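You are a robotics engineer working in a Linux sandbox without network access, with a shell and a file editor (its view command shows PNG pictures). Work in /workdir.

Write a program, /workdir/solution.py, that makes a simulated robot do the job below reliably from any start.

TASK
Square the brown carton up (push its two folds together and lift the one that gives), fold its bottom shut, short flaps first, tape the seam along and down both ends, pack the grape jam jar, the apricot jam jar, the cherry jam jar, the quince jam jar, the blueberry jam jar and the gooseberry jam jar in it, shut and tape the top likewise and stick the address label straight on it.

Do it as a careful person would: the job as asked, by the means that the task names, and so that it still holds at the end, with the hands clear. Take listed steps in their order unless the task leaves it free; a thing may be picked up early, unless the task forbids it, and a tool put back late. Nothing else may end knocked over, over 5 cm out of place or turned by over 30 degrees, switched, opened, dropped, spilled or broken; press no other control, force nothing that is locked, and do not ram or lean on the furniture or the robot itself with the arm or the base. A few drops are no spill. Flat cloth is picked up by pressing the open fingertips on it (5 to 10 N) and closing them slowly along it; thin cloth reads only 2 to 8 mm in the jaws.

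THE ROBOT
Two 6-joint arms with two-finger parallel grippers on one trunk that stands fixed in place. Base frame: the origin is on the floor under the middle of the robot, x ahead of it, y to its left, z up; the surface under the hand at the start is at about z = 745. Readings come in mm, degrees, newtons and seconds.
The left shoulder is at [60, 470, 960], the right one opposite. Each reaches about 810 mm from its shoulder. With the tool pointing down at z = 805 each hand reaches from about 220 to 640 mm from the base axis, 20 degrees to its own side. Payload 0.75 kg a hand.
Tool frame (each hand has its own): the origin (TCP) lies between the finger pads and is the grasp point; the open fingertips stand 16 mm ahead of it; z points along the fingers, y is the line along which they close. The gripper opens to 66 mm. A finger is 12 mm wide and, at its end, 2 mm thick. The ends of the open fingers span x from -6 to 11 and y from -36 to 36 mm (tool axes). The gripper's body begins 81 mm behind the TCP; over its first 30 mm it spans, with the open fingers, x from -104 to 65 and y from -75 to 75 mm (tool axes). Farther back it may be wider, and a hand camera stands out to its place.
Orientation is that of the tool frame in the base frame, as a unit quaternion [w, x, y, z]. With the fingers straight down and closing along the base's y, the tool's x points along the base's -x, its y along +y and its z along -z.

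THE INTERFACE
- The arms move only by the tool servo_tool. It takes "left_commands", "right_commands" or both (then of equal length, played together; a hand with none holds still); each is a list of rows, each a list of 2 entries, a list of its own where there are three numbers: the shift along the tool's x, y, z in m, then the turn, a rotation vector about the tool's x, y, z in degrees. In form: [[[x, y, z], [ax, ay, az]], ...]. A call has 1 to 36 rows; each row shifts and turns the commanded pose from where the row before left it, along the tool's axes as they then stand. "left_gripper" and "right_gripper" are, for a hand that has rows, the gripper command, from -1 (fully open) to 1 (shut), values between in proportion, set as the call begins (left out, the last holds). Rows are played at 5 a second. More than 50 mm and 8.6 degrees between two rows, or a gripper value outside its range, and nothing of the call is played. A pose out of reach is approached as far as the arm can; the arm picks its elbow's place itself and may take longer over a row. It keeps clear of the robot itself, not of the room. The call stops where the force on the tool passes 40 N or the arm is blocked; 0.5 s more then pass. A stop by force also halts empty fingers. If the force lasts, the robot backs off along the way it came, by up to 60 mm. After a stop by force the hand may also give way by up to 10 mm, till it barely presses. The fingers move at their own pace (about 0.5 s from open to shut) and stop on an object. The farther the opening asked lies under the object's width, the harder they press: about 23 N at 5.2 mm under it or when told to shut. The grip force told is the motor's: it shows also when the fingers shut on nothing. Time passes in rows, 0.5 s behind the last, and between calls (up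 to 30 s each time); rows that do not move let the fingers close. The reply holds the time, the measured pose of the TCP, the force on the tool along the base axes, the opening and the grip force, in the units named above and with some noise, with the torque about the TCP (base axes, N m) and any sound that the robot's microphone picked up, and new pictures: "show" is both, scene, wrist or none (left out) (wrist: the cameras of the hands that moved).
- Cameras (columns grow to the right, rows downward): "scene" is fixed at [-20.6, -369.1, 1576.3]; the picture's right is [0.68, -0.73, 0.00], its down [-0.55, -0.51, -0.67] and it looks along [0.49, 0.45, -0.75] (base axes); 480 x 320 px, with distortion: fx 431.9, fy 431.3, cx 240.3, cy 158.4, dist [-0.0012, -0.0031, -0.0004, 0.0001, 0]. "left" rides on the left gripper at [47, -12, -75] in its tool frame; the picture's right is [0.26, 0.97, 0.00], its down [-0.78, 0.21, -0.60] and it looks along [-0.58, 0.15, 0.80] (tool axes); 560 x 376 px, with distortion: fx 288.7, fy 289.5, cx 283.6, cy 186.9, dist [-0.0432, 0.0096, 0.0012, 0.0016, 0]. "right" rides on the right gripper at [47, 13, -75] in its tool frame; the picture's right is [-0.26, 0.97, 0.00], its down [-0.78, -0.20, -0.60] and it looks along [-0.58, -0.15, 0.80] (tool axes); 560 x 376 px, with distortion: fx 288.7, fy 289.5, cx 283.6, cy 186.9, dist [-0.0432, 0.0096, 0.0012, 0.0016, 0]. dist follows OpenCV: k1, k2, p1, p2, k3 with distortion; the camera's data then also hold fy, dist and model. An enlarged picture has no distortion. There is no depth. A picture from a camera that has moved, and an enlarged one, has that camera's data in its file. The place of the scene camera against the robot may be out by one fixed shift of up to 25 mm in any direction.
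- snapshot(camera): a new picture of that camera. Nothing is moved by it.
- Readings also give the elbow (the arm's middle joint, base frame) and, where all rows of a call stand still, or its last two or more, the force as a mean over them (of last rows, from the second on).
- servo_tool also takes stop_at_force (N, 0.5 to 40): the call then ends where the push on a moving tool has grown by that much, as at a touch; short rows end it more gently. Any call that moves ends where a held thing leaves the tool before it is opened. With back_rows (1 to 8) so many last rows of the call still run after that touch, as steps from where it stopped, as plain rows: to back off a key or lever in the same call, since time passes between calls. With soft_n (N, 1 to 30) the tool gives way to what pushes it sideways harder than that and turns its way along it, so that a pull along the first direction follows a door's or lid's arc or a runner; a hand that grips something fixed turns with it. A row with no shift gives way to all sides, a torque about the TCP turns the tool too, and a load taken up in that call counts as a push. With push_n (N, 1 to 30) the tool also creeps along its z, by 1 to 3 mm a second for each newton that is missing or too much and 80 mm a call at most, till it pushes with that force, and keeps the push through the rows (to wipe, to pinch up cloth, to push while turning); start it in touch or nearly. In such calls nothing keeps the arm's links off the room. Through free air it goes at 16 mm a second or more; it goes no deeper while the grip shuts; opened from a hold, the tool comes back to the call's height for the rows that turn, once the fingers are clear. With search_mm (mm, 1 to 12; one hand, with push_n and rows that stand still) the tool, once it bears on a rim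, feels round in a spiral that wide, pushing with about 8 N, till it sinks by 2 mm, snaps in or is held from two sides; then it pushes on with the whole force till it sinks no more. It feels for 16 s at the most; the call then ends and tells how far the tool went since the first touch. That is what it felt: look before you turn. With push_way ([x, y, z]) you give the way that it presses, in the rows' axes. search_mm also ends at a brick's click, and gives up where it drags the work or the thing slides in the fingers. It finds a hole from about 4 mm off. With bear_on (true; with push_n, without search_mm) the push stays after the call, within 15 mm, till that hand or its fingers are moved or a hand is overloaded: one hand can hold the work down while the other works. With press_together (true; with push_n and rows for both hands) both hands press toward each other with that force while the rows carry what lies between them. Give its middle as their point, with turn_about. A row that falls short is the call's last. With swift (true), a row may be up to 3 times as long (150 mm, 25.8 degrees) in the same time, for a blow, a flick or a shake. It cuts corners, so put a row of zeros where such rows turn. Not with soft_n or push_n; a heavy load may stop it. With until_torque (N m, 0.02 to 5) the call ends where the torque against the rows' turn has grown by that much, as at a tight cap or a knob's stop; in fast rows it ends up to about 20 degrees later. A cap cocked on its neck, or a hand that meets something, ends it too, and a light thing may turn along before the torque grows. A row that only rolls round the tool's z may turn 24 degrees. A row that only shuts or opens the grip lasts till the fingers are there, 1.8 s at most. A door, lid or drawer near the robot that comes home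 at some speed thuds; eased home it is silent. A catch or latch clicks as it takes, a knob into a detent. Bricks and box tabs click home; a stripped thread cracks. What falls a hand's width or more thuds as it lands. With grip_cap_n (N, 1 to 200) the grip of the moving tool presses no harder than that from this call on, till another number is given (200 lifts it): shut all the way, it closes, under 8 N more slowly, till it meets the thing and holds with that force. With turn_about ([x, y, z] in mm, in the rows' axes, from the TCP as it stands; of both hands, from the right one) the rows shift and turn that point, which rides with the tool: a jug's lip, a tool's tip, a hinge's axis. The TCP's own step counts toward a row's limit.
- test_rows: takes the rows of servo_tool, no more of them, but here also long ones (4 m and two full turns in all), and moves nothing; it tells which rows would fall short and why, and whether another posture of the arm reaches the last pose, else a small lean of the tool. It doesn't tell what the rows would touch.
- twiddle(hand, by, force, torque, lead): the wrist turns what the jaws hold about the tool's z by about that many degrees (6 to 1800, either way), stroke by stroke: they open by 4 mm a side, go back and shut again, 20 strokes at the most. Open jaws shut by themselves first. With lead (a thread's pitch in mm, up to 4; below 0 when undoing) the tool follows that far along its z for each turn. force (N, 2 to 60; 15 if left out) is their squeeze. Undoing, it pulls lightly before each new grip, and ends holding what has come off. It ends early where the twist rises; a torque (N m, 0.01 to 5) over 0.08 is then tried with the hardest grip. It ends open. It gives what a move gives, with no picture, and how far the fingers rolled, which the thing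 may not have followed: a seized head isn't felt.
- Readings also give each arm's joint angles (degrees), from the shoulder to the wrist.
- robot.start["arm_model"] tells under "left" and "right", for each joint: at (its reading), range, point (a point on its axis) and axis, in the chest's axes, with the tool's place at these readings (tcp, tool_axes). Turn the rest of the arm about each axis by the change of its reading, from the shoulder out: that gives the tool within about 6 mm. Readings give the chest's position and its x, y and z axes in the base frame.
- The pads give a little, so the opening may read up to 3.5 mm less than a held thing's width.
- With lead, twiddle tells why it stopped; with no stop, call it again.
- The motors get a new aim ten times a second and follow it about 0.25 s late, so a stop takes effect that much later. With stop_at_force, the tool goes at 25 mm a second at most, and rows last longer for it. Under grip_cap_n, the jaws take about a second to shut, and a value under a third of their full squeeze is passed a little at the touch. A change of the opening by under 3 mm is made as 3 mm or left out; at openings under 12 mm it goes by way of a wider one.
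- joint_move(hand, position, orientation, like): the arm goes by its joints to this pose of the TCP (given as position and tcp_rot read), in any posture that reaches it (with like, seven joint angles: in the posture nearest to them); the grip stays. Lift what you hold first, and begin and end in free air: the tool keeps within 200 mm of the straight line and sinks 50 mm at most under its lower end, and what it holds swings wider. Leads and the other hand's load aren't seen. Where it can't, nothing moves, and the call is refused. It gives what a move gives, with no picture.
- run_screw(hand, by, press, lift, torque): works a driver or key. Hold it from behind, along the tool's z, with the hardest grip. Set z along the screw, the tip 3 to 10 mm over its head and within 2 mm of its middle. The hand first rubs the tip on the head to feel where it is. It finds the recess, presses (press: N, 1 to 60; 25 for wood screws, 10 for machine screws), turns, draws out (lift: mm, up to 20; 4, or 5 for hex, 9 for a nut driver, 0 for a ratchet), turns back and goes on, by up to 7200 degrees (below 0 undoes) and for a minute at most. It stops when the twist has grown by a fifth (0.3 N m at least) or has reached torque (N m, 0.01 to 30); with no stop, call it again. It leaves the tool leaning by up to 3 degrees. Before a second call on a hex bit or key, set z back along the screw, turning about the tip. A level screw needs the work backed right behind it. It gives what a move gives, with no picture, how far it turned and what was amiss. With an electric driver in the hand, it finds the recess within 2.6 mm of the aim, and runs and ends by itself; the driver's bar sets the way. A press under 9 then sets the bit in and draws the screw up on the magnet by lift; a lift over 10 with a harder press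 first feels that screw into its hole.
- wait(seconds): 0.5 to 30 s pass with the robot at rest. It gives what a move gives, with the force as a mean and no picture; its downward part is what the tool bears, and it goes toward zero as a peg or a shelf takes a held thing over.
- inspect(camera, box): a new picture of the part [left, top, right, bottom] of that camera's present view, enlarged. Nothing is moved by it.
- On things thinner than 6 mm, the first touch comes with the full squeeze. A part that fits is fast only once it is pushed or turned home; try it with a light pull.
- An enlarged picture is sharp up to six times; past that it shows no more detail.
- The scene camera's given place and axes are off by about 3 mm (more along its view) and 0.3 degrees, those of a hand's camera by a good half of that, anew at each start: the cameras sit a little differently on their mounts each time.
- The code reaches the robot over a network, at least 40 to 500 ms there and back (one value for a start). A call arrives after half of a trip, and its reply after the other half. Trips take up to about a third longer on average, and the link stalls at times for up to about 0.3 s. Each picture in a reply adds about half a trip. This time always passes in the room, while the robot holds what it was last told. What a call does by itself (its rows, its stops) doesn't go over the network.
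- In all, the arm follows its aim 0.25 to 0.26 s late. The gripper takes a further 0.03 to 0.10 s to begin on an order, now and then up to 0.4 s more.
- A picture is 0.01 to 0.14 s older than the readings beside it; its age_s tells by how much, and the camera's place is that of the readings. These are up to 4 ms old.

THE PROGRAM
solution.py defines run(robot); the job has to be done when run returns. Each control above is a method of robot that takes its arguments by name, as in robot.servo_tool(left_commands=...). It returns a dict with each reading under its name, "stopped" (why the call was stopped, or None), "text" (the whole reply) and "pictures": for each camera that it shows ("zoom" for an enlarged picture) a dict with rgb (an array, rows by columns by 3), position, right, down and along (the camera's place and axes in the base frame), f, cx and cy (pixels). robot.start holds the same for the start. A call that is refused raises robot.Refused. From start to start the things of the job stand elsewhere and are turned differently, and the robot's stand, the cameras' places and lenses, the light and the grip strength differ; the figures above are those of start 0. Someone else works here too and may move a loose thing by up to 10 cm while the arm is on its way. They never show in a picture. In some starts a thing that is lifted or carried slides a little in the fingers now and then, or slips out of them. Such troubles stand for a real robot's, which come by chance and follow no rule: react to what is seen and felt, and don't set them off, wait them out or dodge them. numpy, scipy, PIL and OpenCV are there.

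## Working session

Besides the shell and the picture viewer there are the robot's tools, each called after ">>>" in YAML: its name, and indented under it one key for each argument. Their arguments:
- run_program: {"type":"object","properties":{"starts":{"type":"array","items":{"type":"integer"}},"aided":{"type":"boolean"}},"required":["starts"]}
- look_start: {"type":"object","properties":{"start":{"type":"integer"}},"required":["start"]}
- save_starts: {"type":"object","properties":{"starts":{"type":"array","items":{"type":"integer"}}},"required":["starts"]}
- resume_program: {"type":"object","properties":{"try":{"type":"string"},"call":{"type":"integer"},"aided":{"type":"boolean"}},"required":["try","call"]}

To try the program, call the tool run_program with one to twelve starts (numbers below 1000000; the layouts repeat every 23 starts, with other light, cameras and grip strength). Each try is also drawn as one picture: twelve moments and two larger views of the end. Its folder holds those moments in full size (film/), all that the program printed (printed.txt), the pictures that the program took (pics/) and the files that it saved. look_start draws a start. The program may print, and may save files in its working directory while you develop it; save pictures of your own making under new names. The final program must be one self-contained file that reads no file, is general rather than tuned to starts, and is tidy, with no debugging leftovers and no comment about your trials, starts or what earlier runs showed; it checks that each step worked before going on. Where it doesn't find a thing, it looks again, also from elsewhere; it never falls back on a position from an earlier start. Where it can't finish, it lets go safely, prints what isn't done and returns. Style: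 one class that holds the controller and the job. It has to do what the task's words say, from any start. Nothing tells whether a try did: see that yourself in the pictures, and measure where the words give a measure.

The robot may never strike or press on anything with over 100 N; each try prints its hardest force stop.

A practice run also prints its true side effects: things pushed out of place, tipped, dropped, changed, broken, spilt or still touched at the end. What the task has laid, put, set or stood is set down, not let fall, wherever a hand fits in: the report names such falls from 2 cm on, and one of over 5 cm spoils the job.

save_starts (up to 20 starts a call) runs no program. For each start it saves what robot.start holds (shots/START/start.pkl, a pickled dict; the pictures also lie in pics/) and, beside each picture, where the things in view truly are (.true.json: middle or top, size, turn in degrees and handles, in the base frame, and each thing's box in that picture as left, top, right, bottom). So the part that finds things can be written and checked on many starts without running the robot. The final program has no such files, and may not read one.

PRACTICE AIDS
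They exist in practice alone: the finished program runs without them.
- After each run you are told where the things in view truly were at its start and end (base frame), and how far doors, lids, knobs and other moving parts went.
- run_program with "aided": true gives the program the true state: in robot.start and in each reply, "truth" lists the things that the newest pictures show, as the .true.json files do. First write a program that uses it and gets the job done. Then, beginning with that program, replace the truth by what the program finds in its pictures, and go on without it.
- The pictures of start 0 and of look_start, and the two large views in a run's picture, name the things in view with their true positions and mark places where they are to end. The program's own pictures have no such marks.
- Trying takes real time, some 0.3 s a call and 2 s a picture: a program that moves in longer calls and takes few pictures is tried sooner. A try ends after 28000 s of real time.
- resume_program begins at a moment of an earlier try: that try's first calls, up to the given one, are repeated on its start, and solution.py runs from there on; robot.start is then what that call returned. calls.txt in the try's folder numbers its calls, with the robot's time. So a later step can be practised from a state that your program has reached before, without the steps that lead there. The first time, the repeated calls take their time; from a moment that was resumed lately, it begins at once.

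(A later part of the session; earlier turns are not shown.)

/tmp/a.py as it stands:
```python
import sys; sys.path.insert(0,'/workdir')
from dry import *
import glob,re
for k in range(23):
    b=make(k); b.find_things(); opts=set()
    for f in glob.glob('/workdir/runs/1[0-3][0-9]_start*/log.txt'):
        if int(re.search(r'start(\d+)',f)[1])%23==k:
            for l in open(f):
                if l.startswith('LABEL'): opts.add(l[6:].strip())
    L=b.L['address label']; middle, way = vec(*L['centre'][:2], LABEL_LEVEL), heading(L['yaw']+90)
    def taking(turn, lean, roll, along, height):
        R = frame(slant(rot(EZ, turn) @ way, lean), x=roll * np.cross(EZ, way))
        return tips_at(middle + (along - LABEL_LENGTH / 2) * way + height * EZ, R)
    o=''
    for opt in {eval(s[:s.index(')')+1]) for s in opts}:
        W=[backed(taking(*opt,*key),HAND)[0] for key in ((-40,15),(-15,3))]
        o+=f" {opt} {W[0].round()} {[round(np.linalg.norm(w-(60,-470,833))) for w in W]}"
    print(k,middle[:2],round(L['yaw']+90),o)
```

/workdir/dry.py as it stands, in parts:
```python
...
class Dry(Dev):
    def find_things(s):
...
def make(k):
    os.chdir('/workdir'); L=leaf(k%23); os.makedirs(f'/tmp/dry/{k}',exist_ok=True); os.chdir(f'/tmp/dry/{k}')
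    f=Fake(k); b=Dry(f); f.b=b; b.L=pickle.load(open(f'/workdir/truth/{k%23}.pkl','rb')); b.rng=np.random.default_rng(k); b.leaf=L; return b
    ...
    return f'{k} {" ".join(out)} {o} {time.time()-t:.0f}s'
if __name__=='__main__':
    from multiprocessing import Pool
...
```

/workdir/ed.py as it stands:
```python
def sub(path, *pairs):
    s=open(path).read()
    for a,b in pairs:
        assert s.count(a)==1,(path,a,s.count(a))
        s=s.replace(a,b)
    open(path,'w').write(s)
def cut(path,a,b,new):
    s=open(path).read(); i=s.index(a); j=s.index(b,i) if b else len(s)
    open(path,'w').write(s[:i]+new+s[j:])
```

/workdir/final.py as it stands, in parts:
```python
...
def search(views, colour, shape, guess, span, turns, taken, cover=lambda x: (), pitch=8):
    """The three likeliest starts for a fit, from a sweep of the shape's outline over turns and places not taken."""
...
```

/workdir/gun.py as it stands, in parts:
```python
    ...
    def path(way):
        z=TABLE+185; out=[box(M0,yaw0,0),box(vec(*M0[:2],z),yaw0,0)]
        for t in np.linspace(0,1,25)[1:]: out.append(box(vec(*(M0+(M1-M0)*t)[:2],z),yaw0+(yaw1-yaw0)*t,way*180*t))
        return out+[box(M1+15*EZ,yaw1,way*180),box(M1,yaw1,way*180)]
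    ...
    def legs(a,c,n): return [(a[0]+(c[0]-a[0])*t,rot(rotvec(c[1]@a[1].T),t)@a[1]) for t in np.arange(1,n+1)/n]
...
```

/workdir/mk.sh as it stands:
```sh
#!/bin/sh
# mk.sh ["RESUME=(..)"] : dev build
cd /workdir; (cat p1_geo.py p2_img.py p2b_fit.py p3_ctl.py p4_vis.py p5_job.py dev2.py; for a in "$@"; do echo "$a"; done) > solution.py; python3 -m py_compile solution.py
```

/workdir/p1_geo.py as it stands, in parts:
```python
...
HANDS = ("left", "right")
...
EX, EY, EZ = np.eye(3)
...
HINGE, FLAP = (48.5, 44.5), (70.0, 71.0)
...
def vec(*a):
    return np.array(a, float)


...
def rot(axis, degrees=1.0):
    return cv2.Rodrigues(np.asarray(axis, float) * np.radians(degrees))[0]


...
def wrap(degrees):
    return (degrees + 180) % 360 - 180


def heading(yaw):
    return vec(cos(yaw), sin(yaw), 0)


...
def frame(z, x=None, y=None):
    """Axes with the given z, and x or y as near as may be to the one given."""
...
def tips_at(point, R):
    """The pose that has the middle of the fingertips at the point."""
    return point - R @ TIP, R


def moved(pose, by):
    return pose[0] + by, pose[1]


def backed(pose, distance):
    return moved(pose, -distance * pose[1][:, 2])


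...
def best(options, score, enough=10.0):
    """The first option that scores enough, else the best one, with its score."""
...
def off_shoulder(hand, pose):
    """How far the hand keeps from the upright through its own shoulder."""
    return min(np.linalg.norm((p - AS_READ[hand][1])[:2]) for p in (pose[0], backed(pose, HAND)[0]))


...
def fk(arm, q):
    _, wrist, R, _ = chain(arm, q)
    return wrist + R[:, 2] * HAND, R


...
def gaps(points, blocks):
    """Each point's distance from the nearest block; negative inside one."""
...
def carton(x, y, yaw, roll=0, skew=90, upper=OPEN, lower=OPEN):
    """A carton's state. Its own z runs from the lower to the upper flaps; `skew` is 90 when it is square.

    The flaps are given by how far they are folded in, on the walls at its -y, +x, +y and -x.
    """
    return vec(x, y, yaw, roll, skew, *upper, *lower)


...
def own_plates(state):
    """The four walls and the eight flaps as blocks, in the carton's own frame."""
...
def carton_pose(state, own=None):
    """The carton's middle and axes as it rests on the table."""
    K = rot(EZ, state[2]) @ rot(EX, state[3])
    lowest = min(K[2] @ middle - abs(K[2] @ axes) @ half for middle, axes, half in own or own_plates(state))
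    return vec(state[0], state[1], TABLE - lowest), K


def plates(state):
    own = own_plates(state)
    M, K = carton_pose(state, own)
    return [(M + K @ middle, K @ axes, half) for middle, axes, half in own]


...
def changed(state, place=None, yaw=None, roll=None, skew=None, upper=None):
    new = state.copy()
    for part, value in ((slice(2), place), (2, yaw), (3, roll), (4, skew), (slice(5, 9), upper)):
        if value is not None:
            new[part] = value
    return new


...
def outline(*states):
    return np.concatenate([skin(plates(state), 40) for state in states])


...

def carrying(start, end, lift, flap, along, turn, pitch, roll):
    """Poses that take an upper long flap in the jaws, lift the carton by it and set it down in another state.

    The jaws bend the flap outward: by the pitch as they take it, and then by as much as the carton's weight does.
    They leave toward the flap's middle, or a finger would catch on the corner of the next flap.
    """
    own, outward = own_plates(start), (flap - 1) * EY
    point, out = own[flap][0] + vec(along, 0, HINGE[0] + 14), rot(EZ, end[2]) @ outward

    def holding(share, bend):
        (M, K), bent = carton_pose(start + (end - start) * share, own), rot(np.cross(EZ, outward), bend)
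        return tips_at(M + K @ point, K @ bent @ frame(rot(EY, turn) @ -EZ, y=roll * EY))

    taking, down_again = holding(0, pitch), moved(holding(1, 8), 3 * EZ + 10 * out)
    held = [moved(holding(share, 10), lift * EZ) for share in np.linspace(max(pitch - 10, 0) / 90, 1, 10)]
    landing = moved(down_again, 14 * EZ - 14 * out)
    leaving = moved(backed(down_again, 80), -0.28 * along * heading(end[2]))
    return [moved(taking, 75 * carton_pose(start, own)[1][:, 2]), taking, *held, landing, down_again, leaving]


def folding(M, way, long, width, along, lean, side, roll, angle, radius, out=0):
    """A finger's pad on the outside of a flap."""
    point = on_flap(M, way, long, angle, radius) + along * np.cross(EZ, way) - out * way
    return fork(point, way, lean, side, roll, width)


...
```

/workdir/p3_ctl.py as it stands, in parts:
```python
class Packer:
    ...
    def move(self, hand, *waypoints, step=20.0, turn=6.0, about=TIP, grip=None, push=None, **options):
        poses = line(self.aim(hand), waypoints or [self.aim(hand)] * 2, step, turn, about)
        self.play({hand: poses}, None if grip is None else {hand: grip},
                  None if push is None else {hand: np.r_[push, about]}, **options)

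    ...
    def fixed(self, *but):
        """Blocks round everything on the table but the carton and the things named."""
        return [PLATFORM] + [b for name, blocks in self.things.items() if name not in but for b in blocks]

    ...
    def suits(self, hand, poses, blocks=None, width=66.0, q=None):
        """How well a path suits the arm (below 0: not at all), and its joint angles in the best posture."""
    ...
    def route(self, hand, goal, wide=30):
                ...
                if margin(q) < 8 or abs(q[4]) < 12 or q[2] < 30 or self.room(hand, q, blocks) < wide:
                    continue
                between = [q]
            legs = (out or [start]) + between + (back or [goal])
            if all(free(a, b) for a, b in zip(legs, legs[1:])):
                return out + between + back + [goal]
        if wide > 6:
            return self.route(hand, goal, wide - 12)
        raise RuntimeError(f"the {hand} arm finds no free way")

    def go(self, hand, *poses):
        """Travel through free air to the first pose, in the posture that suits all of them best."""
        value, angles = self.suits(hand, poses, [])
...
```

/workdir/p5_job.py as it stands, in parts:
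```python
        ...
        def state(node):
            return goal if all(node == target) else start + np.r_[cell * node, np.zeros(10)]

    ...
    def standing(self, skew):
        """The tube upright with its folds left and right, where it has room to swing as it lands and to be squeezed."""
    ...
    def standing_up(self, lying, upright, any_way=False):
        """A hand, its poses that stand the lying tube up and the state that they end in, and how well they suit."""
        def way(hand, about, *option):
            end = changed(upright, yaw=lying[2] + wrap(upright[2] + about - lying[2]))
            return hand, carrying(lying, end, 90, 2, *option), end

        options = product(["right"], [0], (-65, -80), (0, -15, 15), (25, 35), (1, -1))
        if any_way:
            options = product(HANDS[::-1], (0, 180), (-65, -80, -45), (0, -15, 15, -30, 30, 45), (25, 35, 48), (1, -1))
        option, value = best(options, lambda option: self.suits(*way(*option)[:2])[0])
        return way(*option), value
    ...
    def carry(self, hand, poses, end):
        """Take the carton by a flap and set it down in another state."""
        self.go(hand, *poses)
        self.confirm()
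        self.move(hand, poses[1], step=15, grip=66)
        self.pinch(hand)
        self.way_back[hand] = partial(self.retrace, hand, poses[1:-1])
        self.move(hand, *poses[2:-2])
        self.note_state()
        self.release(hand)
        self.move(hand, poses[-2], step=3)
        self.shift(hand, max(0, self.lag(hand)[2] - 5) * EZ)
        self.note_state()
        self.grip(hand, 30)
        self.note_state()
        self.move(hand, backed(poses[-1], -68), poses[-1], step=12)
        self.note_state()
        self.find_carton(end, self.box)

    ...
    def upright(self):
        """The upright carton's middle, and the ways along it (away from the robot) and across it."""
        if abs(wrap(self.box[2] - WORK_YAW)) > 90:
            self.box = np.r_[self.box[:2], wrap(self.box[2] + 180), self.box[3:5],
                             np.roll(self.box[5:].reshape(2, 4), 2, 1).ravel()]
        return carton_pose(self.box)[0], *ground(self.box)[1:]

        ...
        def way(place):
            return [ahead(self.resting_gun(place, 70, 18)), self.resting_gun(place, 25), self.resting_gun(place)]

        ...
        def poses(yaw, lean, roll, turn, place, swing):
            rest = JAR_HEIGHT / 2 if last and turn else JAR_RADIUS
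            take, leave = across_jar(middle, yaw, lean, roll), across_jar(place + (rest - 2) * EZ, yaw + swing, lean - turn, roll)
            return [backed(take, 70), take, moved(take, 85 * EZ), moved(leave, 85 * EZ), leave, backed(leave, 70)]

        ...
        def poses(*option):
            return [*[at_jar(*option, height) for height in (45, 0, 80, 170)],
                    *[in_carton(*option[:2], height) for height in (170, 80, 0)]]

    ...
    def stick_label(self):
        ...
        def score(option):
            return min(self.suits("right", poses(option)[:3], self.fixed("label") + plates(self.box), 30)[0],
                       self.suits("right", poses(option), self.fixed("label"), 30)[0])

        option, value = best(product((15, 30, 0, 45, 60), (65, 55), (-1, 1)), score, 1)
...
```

```bash
cd /workdir && sed -i "s/for opt in {eval(s\[:s.index(')')+1\]) for s in opts}:/for opt in {eval(s[:s.index(')')+1]) for s in opts if s.count(',')==2}:/" /tmp/a.py && python3 /tmp/a.py
```

```text
0 [ 489. -284.] -1  (15, 65, -1) [ 202. -327.  926.] [222, 234]
1 [ 441. -212.] -6  (15, 65, -1) [ 151. -229.  926.] [274, 277]
2 [ 406. -248.] 11  (45, 65, -1) [ 199. -427.  927.] [174, 190]
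3 [ 484. -313.] -13  (15, 65, 1) [ 194. -301.  926.] [235, 242]
4 [ 443. -176.] 3  (15, 65, -1) [ 159. -239.  926.] [269, 276]
5 [ 411. -288.] -32 
6 [ 466. -175.] -1  (15, 65, -1) [ 179. -218.  926.] [294, 301]
7 [ 519. -188.] -33  (45, 65, -1) [ 246. -173.  927.] [363, 361]
8 [ 421. -208.] 9  (30, 65, -1) [ 172. -344.  927.] [193, 205]
9 [ 457. -231.] 9  (15, 65, -1) [ 182. -323.  926.] [212, 225]
10 [ 454. -177.] -13  (15, 65, -1) [ 164. -159.  926.] [341, 341]
11 [ 474. -202.] -17  (15, 65, -1) [ 186. -164.  926.] [344, 344]
12 [ 486. -261.] 9  (30, 65, -1) [ 237. -397.  927.] [213, 231]
13 [ 535. -354.] -7  (15, 65, -1) [ 245. -366.  926.] [232, 246]
14 [ 452. -357.] -5  (15, 65, -1) [ 162. -380.  926.] [166, 175]
15 [ 426. -372.] 16  (30, 65, -1) [ 195. -537.  927.] [178, 189] (15, 65, -1) [ 164. -497.  926.] [142, 153]
16 [ 451. -249.] 22  (15, 65, -1) [ 203. -401.  926.] [185, 201]
17 [ 568. -232.] -6  (15, 65, -1) [ 278. -249.  926.] [324, 336]
18 [ 442. -208.] -16  (15, 65, -1) [ 153. -175.  926.] [323, 322]
19 [ 484. -235.] 0  (15, 65, -1) [ 198. -283.  926.] [250, 261]
20 [ 477. -307.] -2  (15, 65, -1) [ 189. -345.  926.] [203, 214]
21 [ 468. -266.] -6  (15, 65, -1) [ 178. -283.  926.] [240, 247]
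22 [ 525. -324.] 13  (15, 65, 1) [ 259. -440.  926.] [222, 240] (15, 65, -1) [ 257. -435.  926.] [221, 239]
```

```bash
cd /workdir && python3 - <<'E'
from ed import *
sub('p5_job.py',
("""            return min(self.suits("right", poses(option)[:3], self.fixed("label") + plates(self.box), 30)[0],
                       self.suits("right", poses(option), self.fixed("label"), 30)[0])
""","""            way = poses(option)
            return min(self.suits("right", way[:3], self.fixed("label") + plates(self.box), 30)[0],
                       self.suits("right", way, self.fixed("label"), 30)[0], off_shoulder("right", way[0]) - 125)
"""))
sub('p3_ctl.py',
("""            else:
                raise RuntimeError(f"the {hand} arm finds no free way")

    def go_both""","""            else:
                self.move(hand, fk(self.arm[hand], legs.pop(0)))

    def go_both"""))
E
./mk.sh MAXTROUBLE=14; cat > /tmp/t.py <<'E'
import sys; sys.path.insert(0,'/workdir')
from dry import *
import glob,re
def lyings(k):
    Ls=[]
    for f in sorted(glob.glob('/workdir/runs/1[0123][0-9]_start*/log.txt')):
        if int(re.search(r'start(\d+)',f)[1])%23!=k: continue
        L=[l for l in open(f) if l.startswith(('  BOX','STAND'))]
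        for a,c,d in zip(L,L[1:],L[2:]):
            if c.startswith('STAND'):
                w=a.split(); Ls.append((f.split('/')[3],carton(float(w[1]),float(w[2]),float(w[3][1:]),90,float(w[5][1:])),c.split()[-1],' '.join(d.split()[1:6]))); break
    return Ls
def one(k):
    b=make(k); b.find_things(); out=[]
    for run,lying,was,then in lyings(k)[-3:]:
        up=b.standing(lying[4]); end=changed(up, yaw=lying[2] + wrap(up[2] - lying[2]))
        o,v=best(product((-65, -80), (0, -15, 15), (25, 35), (1, -1)), lambda o: b.suits('right',carrying(lying,end,90,2,*o))[0])
        out.append(f'{k} {run} {lying[[0,1,2,4]].round()} up {up[:3].round()} {o} {v:.0f} -> {then}')
    return '\n'.join(out)
if __name__=='__main__':
  from multiprocessing import Pool
  with Pool(2) as p:
    for r in p.imap(one,range(23)):
        if r: print(r,flush=True)
E
python3 /tmp/t.py
```

```text
0 126_start184 [389.  45.  10.  38.] up [360. -30.  74.] (-65, -15, 35, 1) 23 -> 378 -25 y72.6 r0 k48.7
0 136_start253 [387.  42.  10.  40.] up [360. -25.  74.] (-65, -15, 25, 1) 12 -> 375 -19 y70.3 r0 k53.0
1 122_start70 [354.  56.   4.  37.] up [360.  50.  75.] (-80, -15, 25, 1) 11 -> 377 46 y68.3 r0 k50.9
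1 126_start185 [350.  55.   4.  40.] up [360.  50.  74.] (-80, -15, 25, 1) 14 -> 375 43 y61.2 r0 k49.3
1 136_start254 [349.  48.   4.  37.] up [360.  50.  75.] (-80, -15, 25, 1) 14 -> 376 64 y75.9 r0 k51.8
2 122_start71 [359.  72.   2.  39.] up [345.  40.  84.] (-80, -15, 35, 1) 21 -> 377 38 y70.3 r0 k50.7
2 126_start186 [355.  53.   4.  37.] up [345.  40.  85.] (-80, -15, 35, 1) 10 -> 355 47 y86.1 r0 k48.0
2 136_start255 [356.  97.  -3.  35.] up [345.  40.  86.] (-80, -15, 25, 1) 12 -> 363 55 y87.0 r0 k50.8
3 129_start233 [393. -43. -17.  39.] up [360.  20.  74.] (-65, -15, 25, 1) 4 -> 373 36 y73.0 r0 k53.5
4 119_start4 [353.  57.   1.  35.] up [345.  55.  76.] (-80, -15, 25, 1) 13 -> 370 52 y79.1 r0 k50.9
4 129_start234 [352.  64.   2.  38.] up [345.  55.  74.] (-80, -15, 25, 1) 14 -> 362 44 y68.5 r0 k50.4
5 132_start235 [352. -11.   6.  37.] up [365. -55.  57.] (-80, -15, 35, 1) 6 -> 260 -121 y87.9 r0 k41.2
5 134_start235 [352. -11.   6.  37.] up [365. -55.  57.] (-80, -15, 35, 1) 6 -> 386 -58 y43.8 r0 k46.8
5 136_start258 [353. -21.   5.  37.] up [365. -55.  57.] (-80, -15, 35, 1) 6 -> 306 -86 y35.9 r0 k31.4
6 120_start52 [350.  25.   6.  40.] up [360.  70.  74.] (-80, -15, 25, 1) -5 -> 306 -132 y-3.7 r90 k50.8
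6 126_start190 [353.  11.   6.  38.] up [360.  70.  74.] (-80, -15, 25, 1) -2 -> 376 59 y66.2 r0 k52.2
6 136_start259 [349.   4.  10.  40.] up [360.  70.  74.] (-80, -15, 25, 1) 3 -> 374 68 y76.2 r0 k51.2
7 119_start7 [350.  51.   6.  41.] up [360.  40.  73.] (-80, -15, 25, 1) 26 -> 371 49 y74.7 r0 k51.7
7 129_start237 [351.  51.   5.  40.] up [360.  40.  74.] (-80, -15, 25, 1) 25 -> 372 41 y71.2 r0 k50.3
8 122_start77 [351.  80.   4.  37.] up [360.  50.  75.] (-80, -15, 35, 1) 4 -> 377 54 y72.2 r0 k51.0
8 126_start192 [354.  66.   4.  36.] up [360.  50.  75.] (-80, -15, 35, 1) 7 -> 361 44 y77.0 r0 k46.4
8 136_start261 [356.  66.   4.  33.] up [360.  50.  77.] (-80, -15, 35, 1) -2 -> 359 53 y82.4 r0 k40.8
9 129_start239 [347.  52.   5.  39.] up [360.  40.  74.] (-80, -15, 25, 1) 25 -> 369 37 y64.6 r0 k48.2
10 120_start56 [355.  55.   3.  37.] up [345.  30.  75.] (-65, -15, 25, 1) 18 -> 361 34 y73.3 r0 k51.4
10 126_start194 [374.  51.   4.  38.] up [345.  30.  74.] (-80, -15, 25, 1) 10 -> 356 30 y73.5 r0 k47.8
10 136_start263 [349.  53.   4.  38.] up [345.  30.  74.] (-65, -15, 25, 1) 21 -> 362 40 y72.2 r0 k50.8
11 120_start57 [358.  58.  14.  40.] up [345.  45.  84.] (-80, -15, 25, 1) 11 -> 361 44 y77.0 r0 k51.5
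11 122_start80 [357.  61.  14.  40.] up [345.  45.  84.] (-80, -15, 25, 1) 13 -> 361 37 y72.7 r0 k52.2
11 129_start241 [358.  60.  14.  41.] up [345.  45.  83.] (-80, -15, 25, 1) 12 -> 348 43 y81.3 r0 k51.3
12 120_start58 [358.  49.   1.  37.] up [360.  40.  75.] (-80, -15, 25, 1) 23 -> 375 46 y75.5 r0 k50.7
12 129_start242 [354. -34.  -5.  38.] up [360.  40.  74.] (-65, -15, 25, 1) 22 -> 380 42 y72.5 r0 k52.7
13 120_start59 [353. -62.   0.  38.] up [360. -20.  74.] (-65, -15, 25, 1) 54 -> 371 -14 y70.0 r0 k50.7
13 122_start82 [361. -65.  -5.  39.] up [360. -20.  74.] (-65, -15, 25, 1) 50 -> 379 -7 y73.4 r0 k50.2
13 129_start243 [355. -64.  -6.  38.] up [360. -20.  74.] (-65, -15, 25, 1) 45 -> 379 -6 y72.0 r0 k49.4
14 120_start60 [353. -80.   1.  38.] up [345. -50.  85.] (-65, 0, 25, 1) 17 -> 359 -31 y81.4 r0 k50.6
14 129_start244 [391. -83.   1.  40.] up [345. -50.  84.] (-80, -15, 25, 1) 17 -> 356 -38 y84.6 r0 k44.4
15 125_start107 [ 354. -102.    1.   36.] up [345. -65.  85.] (-80, -15, 35, 1) 16 -> 358 -53 y85.6 r0 k46.8
15 126_start199 [355. -99.   1.  35.] up [345. -65.  86.] (-80, -15, 25, 1) 11 -> 357 -54 y85.9 r0 k42.9
15 136_start268 [ 352. -114.   -6.   36.] up [345. -65.  85.] (-65, -15, 25, 1) 20 -> 358 -46 y81.4 r0 k49.2
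16 120_start62 [352.  48.   5.  38.] up [360.  40.  75.] (-80, -15, 25, 1) 24 -> 366 51 y78.8 r0 k51.8
16 126_start200 [387.  38.   8.  40.] up [360.  40.  74.] (-80, -15, 35, 1) 11 -> 336 43 y81.2 r0 k48.5
16 136_start269 [389.  41.   9.  39.] up [360.  40.  74.] (-80, -15, 35, 1) 11 -> 372 41 y75.5 r0 k49.4
17 122_start86 [354. -54.  -4.  39.] up [360.  40.  74.] (-65, -15, 25, 1) 26 -> 372 39 y69.4 r0 k51.7
17 136_start270 [354. -56.  -4.  39.] up [360.  40.  74.] (-65, -15, 25, 1) 26 -> 376 48 y71.8 r0 k50.7
18 122_start87 [353.  50.   5.  39.] up [360.  50.  74.] (-80, -15, 25, 1) 14 -> 378 47 y64.4 r0 k53.8
18 126_start202 [354.  48.   5.  37.] up [360.  50.  75.] (-80, -15, 25, 1) 13 -> 340 61 y87.0 r0 k45.0
18 129_start248 [355.  22.  11.  38.] up [360.  50.  74.] (-80, -15, 35, 1) 2 -> 368 52 y64.4 r0 k45.1
19 119_start19 [352.  56.   3.  40.] up [360.  40.  74.] (-80, -15, 25, 1) 24 -> 377 36 y68.8 r0 k53.5
19 129_start249 [355.  51.   4.  38.] up [360.  40.  74.] (-80, -15, 25, 1) 23 -> 369 44 y76.8 r0 k51.9
20 122_start89 [353. -82.  -5.  41.] up [345.  25.  83.] (-65, -15, 25, 1) 44 -> 355 27 y80.9 r0 k50.4
20 136_start273 [363. -60.  -5.  39.] up [360.  10.  74.] (-65, -15, 25, 1) 49 -> 376 14 y70.3 r0 k51.9
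21 122_start90 [357. -57.   1.  38.] up [345. -80.  74.] (-65, 0, 25, 1) 22 -> 365 -72 y71.2 r0 k51.2
21 125_start113 [358. -49.  -5.  38.] up [345. -80.  74.] (-65, 0, 25, 1) 41 -> 365 -72 y71.0 r0 k52.0
21 129_start251 [355. -59.   5.  34.] up [345. -80.  76.] (-65, -15, 25, 1) 24 -> 364 -73 y75.0 r0 k46.9
22 122_start91 [346. -49.  14.  42.] up [360. -40.  73.] (-65, 0, 25, 1) 22 -> 371 -27 y71.1 r0 k51.0
22 126_start206 [361. -63.  -0.  33.] up [360. -50.  77.] (-65, 0, 25, 1) 25 -> 386 -35 y75.4 r0 k46.6
22 136_start275 [361. -63.  -4.  40.] up [360. -45.  74.] (-65, 0, 25, 1) 25 -> 386 -32 y71.3 r0 k48.8
```

```bash
cd /workdir && cat > /tmp/t2.py <<'E'
import sys; sys.path.insert(0,'/workdir'); sys.path.insert(0,'/tmp')
from dry import *
from t import lyings
def carrying2(start, end, lift, flap, along, turn, pitch, roll, radius=14, low=90):
    own, outward = own_plates(start), (flap - 1) * EY
    hinge, out = own[flap][0] + vec(along, 0, HINGE[0]), rot(EZ, end[2]) @ outward
    def holding(share, bend):
        (M, K), axis = carton_pose(start + (end - start) * share, own), np.cross(EZ, outward)
        return tips_at(M + K @ (hinge + (radius-14) * rot(axis, bend)[:, 2]+14*EZ), K @ rot(axis, bend) @ frame(rot(EY, turn) @ -EZ, y=roll * EY))
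    taking, down_again = holding(0, pitch), moved(holding(1, 8), 3 * EZ + 10 * out)
    held = [moved(holding(share, 10), np.interp(share,(0.5,1),(lift,low)) * EZ) for share in np.linspace(max(pitch - 10, 0) / 90, 1, 10)]
    landing = moved(down_again, 14 * EZ - 14 * out)
    leaving = moved(backed(down_again, 94-radius), -0.28 * along * heading(end[2]))
    return [moved(taking, (89-radius) * carton_pose(start, own)[1][:, 2]), taking, *held, landing, down_again, leaving]
def one(k):
    b=make(k); b.find_things(); out=[]
    for run,lying,was,then in lyings(k)[-3:] if k in (3,5,6,8,18,2,1,11) else lyings(k)[-1:]:
        up=b.standing(lying[4]); end=changed(up, yaw=lying[2] + wrap(up[2] - lying[2])); s=f'{k} {run[4:]} '
        for spots,r,low in (((( -65,0),(-65,-15),(-80,0),(-80,-15)),14,90), (((-65,0),(-65,-15),(-72,-15),(-62,-28)),34,90), (((-65,0),(-65,-15),(-72,-15),(-62,-28)),34,55), (((-65,0),(-65,-15),(-77,-15),(-68,-28)),40,50)):
            o,v=best(product(spots, (25, 35), (1, -1)), lambda o: b.suits('right',carrying2(lying,end,90,2,*o[0],*o[1:],r,low))[0])
            s+=f' | {o} {v:.0f}'
        out.append(s)
    return '\n'.join(out)
from multiprocessing import Pool
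with Pool(2) as p:
    for r in p.imap(one,range(23)):
        if r: print(r,flush=True)
E
python3 /tmp/t2.py
```

```text
0 start253  | ((-65, -15), 25, 1) 12 | ((-65, -15), 25, 1) 16 | ((-65, -15), 25, 1) 16 | ((-65, -15), 25, 1) 18
1 start70  | ((-80, -15), 25, 1) 11 | ((-62, -28), 25, 1) 10 | ((-62, -28), 25, 1) 10 | ((-68, -28), 25, 1) 9
1 start185  | ((-80, -15), 25, 1) 14 | ((-62, -28), 25, 1) 6 | ((-62, -28), 25, 1) 6 | ((-77, -15), 25, 1) 8
1 start254  | ((-80, -15), 25, 1) 14 | ((-62, -28), 25, 1) 9 | ((-62, -28), 25, 1) 9 | ((-68, -28), 25, 1) 9
2 start71  | ((-80, -15), 35, 1) 21 | ((-62, -28), 25, 1) -1 | ((-72, -15), 35, 1) 6 | ((-77, -15), 35, 1) 12
2 start186  | ((-80, -15), 35, 1) 10 | ((-62, -28), 35, 1) 8 | ((-72, -15), 35, 1) 12 | ((-77, -15), 35, 1) 17
2 start255  | ((-80, -15), 25, 1) 12 | ((-62, -28), 25, -1) -18 | ((-72, -15), 35, 1) -9 | ((-77, -15), 35, 1) -0
3 start233  | ((-65, -15), 25, 1) 4 | ((-65, -15), 25, 1) 8 | ((-65, -15), 25, 1) 8 | ((-65, -15), 35, 1) 10
4 start234  | ((-80, -15), 25, 1) 14 | ((-62, -28), 25, 1) -3 | ((-72, -15), 25, 1) 1 | ((-77, -15), 25, 1) 8
5 start235  | ((-80, -15), 35, 1) 6 | ((-72, -15), 35, 1) 13 | ((-65, 0), 35, 1) 11 | ((-65, 0), 35, 1) 14
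5 start235  | ((-80, -15), 35, 1) 6 | ((-72, -15), 35, 1) 13 | ((-65, 0), 35, 1) 11 | ((-65, 0), 35, 1) 14
5 start258  | ((-80, -15), 35, 1) 6 | ((-72, -15), 35, 1) 11 | ((-72, -15), 35, 1) 11 | ((-65, -15), 35, 1) 12
6 start52  | ((-80, -15), 25, 1) -5 | ((-62, -28), 25, 1) 26 | ((-62, -28), 25, 1) 26 | ((-68, -28), 25, 1) 25
6 start190  | ((-80, -15), 25, 1) -2 | ((-62, -28), 25, 1) 30 | ((-62, -28), 25, 1) 30 | ((-68, -28), 25, 1) 30
6 start259  | ((-80, -15), 25, 1) 3 | ((-62, -28), 25, 1) 23 | ((-62, -28), 25, 1) 23 | ((-68, -28), 25, 1) 29
7 start237  | ((-80, -15), 25, 1) 25 | ((-62, -28), 25, 1) 15 | ((-72, -15), 25, 1) 15 | ((-77, -15), 25, 1) 20
8 start77  | ((-80, -15), 35, 1) 4 | ((-62, -28), 25, 1) 4 | ((-62, -28), 25, 1) 4 | ((-68, -28), 25, 1) 3
8 start192  | ((-80, -15), 35, 1) 7 | ((-62, -28), 25, 1) 5 | ((-62, -28), 25, 1) 5 | ((-68, -28), 25, 1) 6
8 start261  | ((-80, -15), 35, 1) -2 | ((-62, -28), 35, 1) 3 | ((-62, -28), 35, 1) 3 | ((-68, -28), 25, 1) 2
9 start239  | ((-80, -15), 25, 1) 25 | ((-62, -28), 25, 1) 12 | ((-72, -15), 25, 1) 15 | ((-77, -15), 25, 1) 20
10 start263  | ((-65, -15), 25, 1) 21 | ((-72, -15), 25, 1) 15 | ((-65, -15), 25, 1) 21 | ((-65, -15), 25, 1) 18
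11 start57  | ((-80, -15), 25, 1) 11 | ((-62, -28), 25, 1) 20 | ((-62, -28), 25, 1) 20 | ((-68, -28), 25, 1) 26
11 start80  | ((-80, -15), 25, 1) 13 | ((-62, -28), 25, 1) 22 | ((-62, -28), 25, 1) 22 | ((-68, -28), 25, 1) 28
11 start241  | ((-80, -15), 25, 1) 12 | ((-62, -28), 25, 1) 21 | ((-62, -28), 25, 1) 21 | ((-68, -28), 25, 1) 27
12 start242  | ((-65, -15), 25, 1) 22 | ((-72, -15), 25, 1) 15 | ((-65, -15), 25, 1) 23 | ((-65, -15), 25, 1) 21
13 start243  | ((-65, -15), 25, 1) 45 | ((-65, -15), 25, 1) 47 | ((-65, -15), 25, 1) 47 | ((-65, -15), 25, 1) 47
14 start244  | ((-80, -15), 25, 1) 17 | ((-65, 0), 35, 1) 16 | ((-65, 0), 35, 1) 21 | ((-65, 0), 35, 1) 24
15 start268  | ((-65, -15), 25, 1) 20 | ((-65, 0), 35, 1) 17 | ((-65, 0), 35, 1) 17 | ((-65, 0), 35, 1) 20
16 start269  | ((-80, -15), 35, 1) 11 | ((-62, -28), 35, 1) 22 | ((-62, -28), 35, 1) 22 | ((-77, -15), 35, 1) 12
17 start270  | ((-65, -15), 25, 1) 26 | ((-72, -15), 25, 1) 20 | ((-65, -15), 25, 1) 28 | ((-65, -15), 25, 1) 26
18 start87  | ((-80, -15), 25, 1) 14 | ((-62, -28), 25, 1) 14 | ((-62, -28), 25, 1) 14 | ((-68, -28), 25, 1) 14
18 start202  | ((-80, -15), 25, 1) 13 | ((-62, -28), 25, 1) 16 | ((-62, -28), 25, 1) 16 | ((-68, -28), 25, 1) 16
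18 start248  | ((-80, -15), 35, 1) 2 | ((-62, -28), 35, 1) 8 | ((-72, -15), 35, 1) 8 | ((-77, -15), 35, 1) 14
19 start249  | ((-80, -15), 25, 1) 23 | ((-62, -28), 25, 1) 14 | ((-72, -15), 25, 1) 13 | ((-77, -15), 25, 1) 18
20 start273  | ((-65, -15), 25, 1) 49 | ((-65, -15), 25, 1) 37 | ((-65, -15), 25, 1) 50 | ((-65, -15), 25, 1) 48
21 start251  | ((-65, -15), 25, 1) 24 | ((-65, 0), 35, 1) 13 | ((-65, 0), 35, 1) 13 | ((-65, 0), 35, 1) 15
22 start275  | ((-65, 0), 25, 1) 25 | ((-65, -15), 25, 1) 51 | ((-65, 0), 25, 1) 26 | ((-65, 0), 25, 1) 23
```

```bash
cd /workdir && python3 - <<'E'
s=open('/tmp/t2.py').read()
s=s.replace("rot(axis, bend)[:, 2]","rot(axis, min(bend,18))[:, 2]").replace("np.interp(share,(0.5,1),(lift,low))","np.interp(share,(low[0],1),(lift,low[1]))")
i=s.index("        for spots,r,low"); j=s.index("        out.append(s)")
s=s[:i]+"""        spots,r=((-65,0),(-65,-15),(-77,-15),(-68,-28)),40
        for low in ((0.5,50),(0.5,65),(0.8,60),(0.7,50)):
            o,v=best(product(spots, (25, 35), (1, -1)), lambda o: b.suits('right',carrying2(lying,end,90,2,*o[0],*o[1:],r,low))[0])
            g=min(gaps(outline(lying+(end-lying)*t)+(np.interp(t,(low[0],1),(90,low[1]))-15)*EZ,b.fixed()).min() for t in np.linspace(.2,1,17))
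            s+=f' | {o[0][0]},{o[0][1]},{o[1]} {v:.0f} g{g:.0f}'
"""+s[j:]
open('/tmp/t2.py','w').write(s)
E
python3 /tmp/t2.py
```

```text
0 start253  | -65,-15,25 16 g17 | -65,-15,25 16 g17 | -65,-15,25 16 g17 | -65,-15,25 16 g17
1 start70  | -68,-28,25 9 g-8 | -68,-28,25 9 g-8 | -68,-28,25 9 g-8 | -68,-28,25 9 g-8
1 start185  | -77,-15,25 8 g-9 | -68,-28,25 5 g-9 | -68,-28,25 5 g-9 | -68,-28,25 5 g-9
1 start254  | -68,-28,25 9 g-12 | -68,-28,25 9 g-12 | -68,-28,25 9 g-12 | -68,-28,25 9 g-12
2 start71  | -77,-15,35 12 g-7 | -77,-15,35 4 g-7 | -68,-28,25 -2 g-7 | -68,-28,25 -2 g-7
2 start186  | -77,-15,35 17 g-12 | -77,-15,35 9 g-12 | -68,-28,35 7 g-12 | -68,-28,35 7 g-12
2 start255  | -77,-15,35 -0 g-11 | -77,-15,35 -12 g-11 | -68,-28,25 -17 g-11 | -68,-28,25 -17 g-11
3 start233  | -65,-15,25 9 g26 | -65,-15,25 9 g26 | -65,-15,25 9 g26 | -65,-15,25 9 g26
4 start234  | -77,-15,25 8 g-11 | -77,-15,25 -3 g-11 | -68,-28,25 -4 g-11 | -68,-28,25 -4 g-11
5 start235  | -77,-15,35 11 g-7 | -77,-15,35 11 g-7 | -77,-15,35 11 g-7 | -77,-15,35 11 g-7
5 start235  | -77,-15,35 11 g-7 | -77,-15,35 11 g-7 | -77,-15,35 11 g-7 | -77,-15,35 11 g-7
5 start258  | -77,-15,35 11 g-5 | -77,-15,35 11 g-5 | -77,-15,35 11 g-5 | -77,-15,35 11 g-5
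6 start52  | -68,-28,25 25 g-10 | -68,-28,25 25 g-10 | -68,-28,25 25 g-10 | -68,-28,25 25 g-10
6 start190  | -68,-28,25 30 g-9 | -68,-28,25 30 g-9 | -68,-28,25 30 g-9 | -68,-28,25 30 g-9
6 start259  | -68,-28,25 27 g-13 | -68,-28,25 27 g-13 | -68,-28,25 27 g-13 | -68,-28,25 27 g-13
7 start237  | -77,-15,25 20 g-9 | -77,-15,25 12 g-9 | -68,-28,25 14 g-9 | -68,-28,25 14 g-9
8 start77  | -68,-28,25 3 g-10 | -68,-28,25 3 g-10 | -68,-28,25 3 g-10 | -68,-28,25 3 g-10
8 start192  | -68,-28,25 6 g-9 | -68,-28,25 6 g-9 | -68,-28,25 6 g-9 | -68,-28,25 6 g-9
8 start261  | -68,-28,35 2 g-10 | -68,-28,35 2 g-10 | -68,-28,35 2 g-10 | -68,-28,35 2 g-10
9 start239  | -77,-15,25 20 g-12 | -77,-15,25 12 g-12 | -68,-28,25 12 g-12 | -68,-28,25 12 g-12
10 start263  | -65,-15,25 18 g-15 | -65,-15,25 12 g-15 | -77,-15,25 19 g-15 | -77,-15,25 23 g-15
11 start57  | -68,-28,25 25 g-10 | -68,-28,25 25 g-10 | -68,-28,25 25 g-10 | -68,-28,25 25 g-10
11 start80  | -68,-28,25 27 g-11 | -68,-28,25 27 g-11 | -68,-28,25 27 g-11 | -68,-28,25 27 g-11
11 start241  | -68,-28,25 26 g-9 | -68,-28,25 26 g-9 | -68,-28,25 26 g-9 | -68,-28,25 26 g-9
12 start242  | -65,-15,25 21 g-3 | -65,-15,25 13 g-3 | -77,-15,25 19 g-3 | -65,-15,25 13 g-3
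13 start243  | -65,-15,25 47 g-2 | -65,-15,25 47 g-2 | -65,-15,25 47 g-2 | -65,-15,25 47 g-2
14 start244  | -65,0,35 17 g17 | -65,0,35 17 g17 | -65,-15,35 17 g17 | -65,0,35 12 g17
15 start268  | -65,0,35 13 g-12 | -65,0,35 13 g-12 | -65,0,35 13 g-12 | -65,0,35 13 g-12
16 start269  | -77,-15,35 12 g19 | -68,-28,35 18 g19 | -68,-28,35 18 g19 | -68,-28,35 18 g19
17 start270  | -65,-15,25 26 g-3 | -65,-15,25 19 g-3 | -77,-15,25 24 g-3 | -65,-15,25 19 g-3
18 start87  | -68,-28,25 14 g-8 | -68,-28,25 14 g-8 | -68,-28,25 14 g-8 | -68,-28,25 14 g-8
18 start202  | -68,-28,25 16 g-9 | -68,-28,25 16 g-9 | -68,-28,25 16 g-9 | -68,-28,25 16 g-9
18 start248  | -68,-28,35 8 g-10 | -68,-28,35 8 g-10 | -68,-28,35 8 g-10 | -68,-28,35 8 g-10
19 start249  | -77,-15,25 18 g-6 | -77,-15,25 10 g-6 | -68,-28,25 13 g-6 | -68,-28,25 13 g-6
20 start273  | -65,-15,25 48 g4 | -65,-15,25 43 g4 | -65,-15,25 34 g4 | -65,-15,25 43 g4
21 start251  | -65,0,35 10 g-13 | -65,0,35 10 g-13 | -65,0,35 10 g-13 | -65,0,35 10 g-13
22 start275  | -65,0,25 23 g3 | -65,0,25 17 g3 | -65,-15,25 51 g3 | -65,0,35 10 g3
```

```bash
cd /workdir && python3 - <<'E'
from ed import *
cut('p1_geo.py','def carrying(','def folding(','''def carrying(start, end, lift, flap, along, turn, pitch, roll, higher=0):
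    """Poses that take an upper long flap in the jaws, lift the carton by it and set it down in another state.

    The jaws bend the flap outward: by the pitch as they take it, and then by as much as the carton's weight does.
    Near an end of the flap they take it higher up and leave toward its middle, or a finger would catch on the next flap.
    """
    own, outward = own_plates(start), (flap - 1) * EY
    point, out = own[flap][0] + vec(along, 0, HINGE[0] + 14), rot(EZ, end[2]) @ outward

    def holding(share, bend):
        (M, K), hinge = carton_pose(start + (end - start) * share, own), np.cross(EZ, outward)
        return tips_at(M + K @ (point + higher * rot(hinge, min(bend, 18))[:, 2]),
                       K @ rot(hinge, bend) @ frame(rot(EY, turn) @ -EZ, y=roll * EY))

    taking, down_again = holding(0, pitch), moved(holding(1, 8), 3 * EZ + 10 * out)
    held = [moved(holding(share, 10), np.interp(share, (0.5, 1), (lift, lift - 1.5 * higher)) * EZ)
            for share in np.linspace(max(pitch - 10, 0) / 90, 1, 10)]
    landing = moved(down_again, 14 * EZ - 14 * out)
    leaving = moved(backed(down_again, 80 - higher), -0.28 * along * heading(end[2]))
    return [moved(taking, (75 - higher) * carton_pose(start, own)[1][:, 2]), taking, *held, landing, down_again, leaving]


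''')
sub('p5_job.py',
("""        def way(hand, about, *option):
            end = changed(upright, yaw=lying[2] + wrap(upright[2] + about - lying[2]))
            return hand, carrying(lying, end, 90, 2, *option), end

        options = product(["right"], [0], (-65, -80), (0, -15, 15), (25, 35), (1, -1))
        if any_way:
            options = product(HANDS[::-1], (0, 180), (-65, -80, -45), (0, -15, 15, -30, 30, 45), (25, 35, 48), (1, -1))
""","""        def way(hand, about, spot, pitch, roll):
            end = changed(upright, yaw=lying[2] + wrap(upright[2] + about - lying[2]))
            return hand, carrying(lying, end, 90, 2, *spot, pitch, roll, 26), end

        options = product(["right"], [0], ((-65, 0), (-65, -15), (-77, -15), (-68, -28)), (25, 35), (1, -1))
        if any_way:
            spots = product((-65, -77, -45), (0, -15, 15, -28, 30, 45))
            options = product(HANDS[::-1], (0, 180), spots, (25, 35, 48), (1, -1))
"""),
("self.move(hand, backed(poses[-1], -68), poses[-1], step=12)","self.move(hand, backed(poses[-1], (poses[-2][0] - poses[-1][0]) @ -poses[-1][1][:, 2] + 12), poses[-1], step=12)"))
E
grep -n "backed(poses\[-1\]" p5_job.py
```

```text
211:        self.move(hand, backed(poses[-1], (poses[-2][0] - poses[-1][0]) @ -poses[-1][1][:, 2] + 12), poses[-1], step=12)
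```

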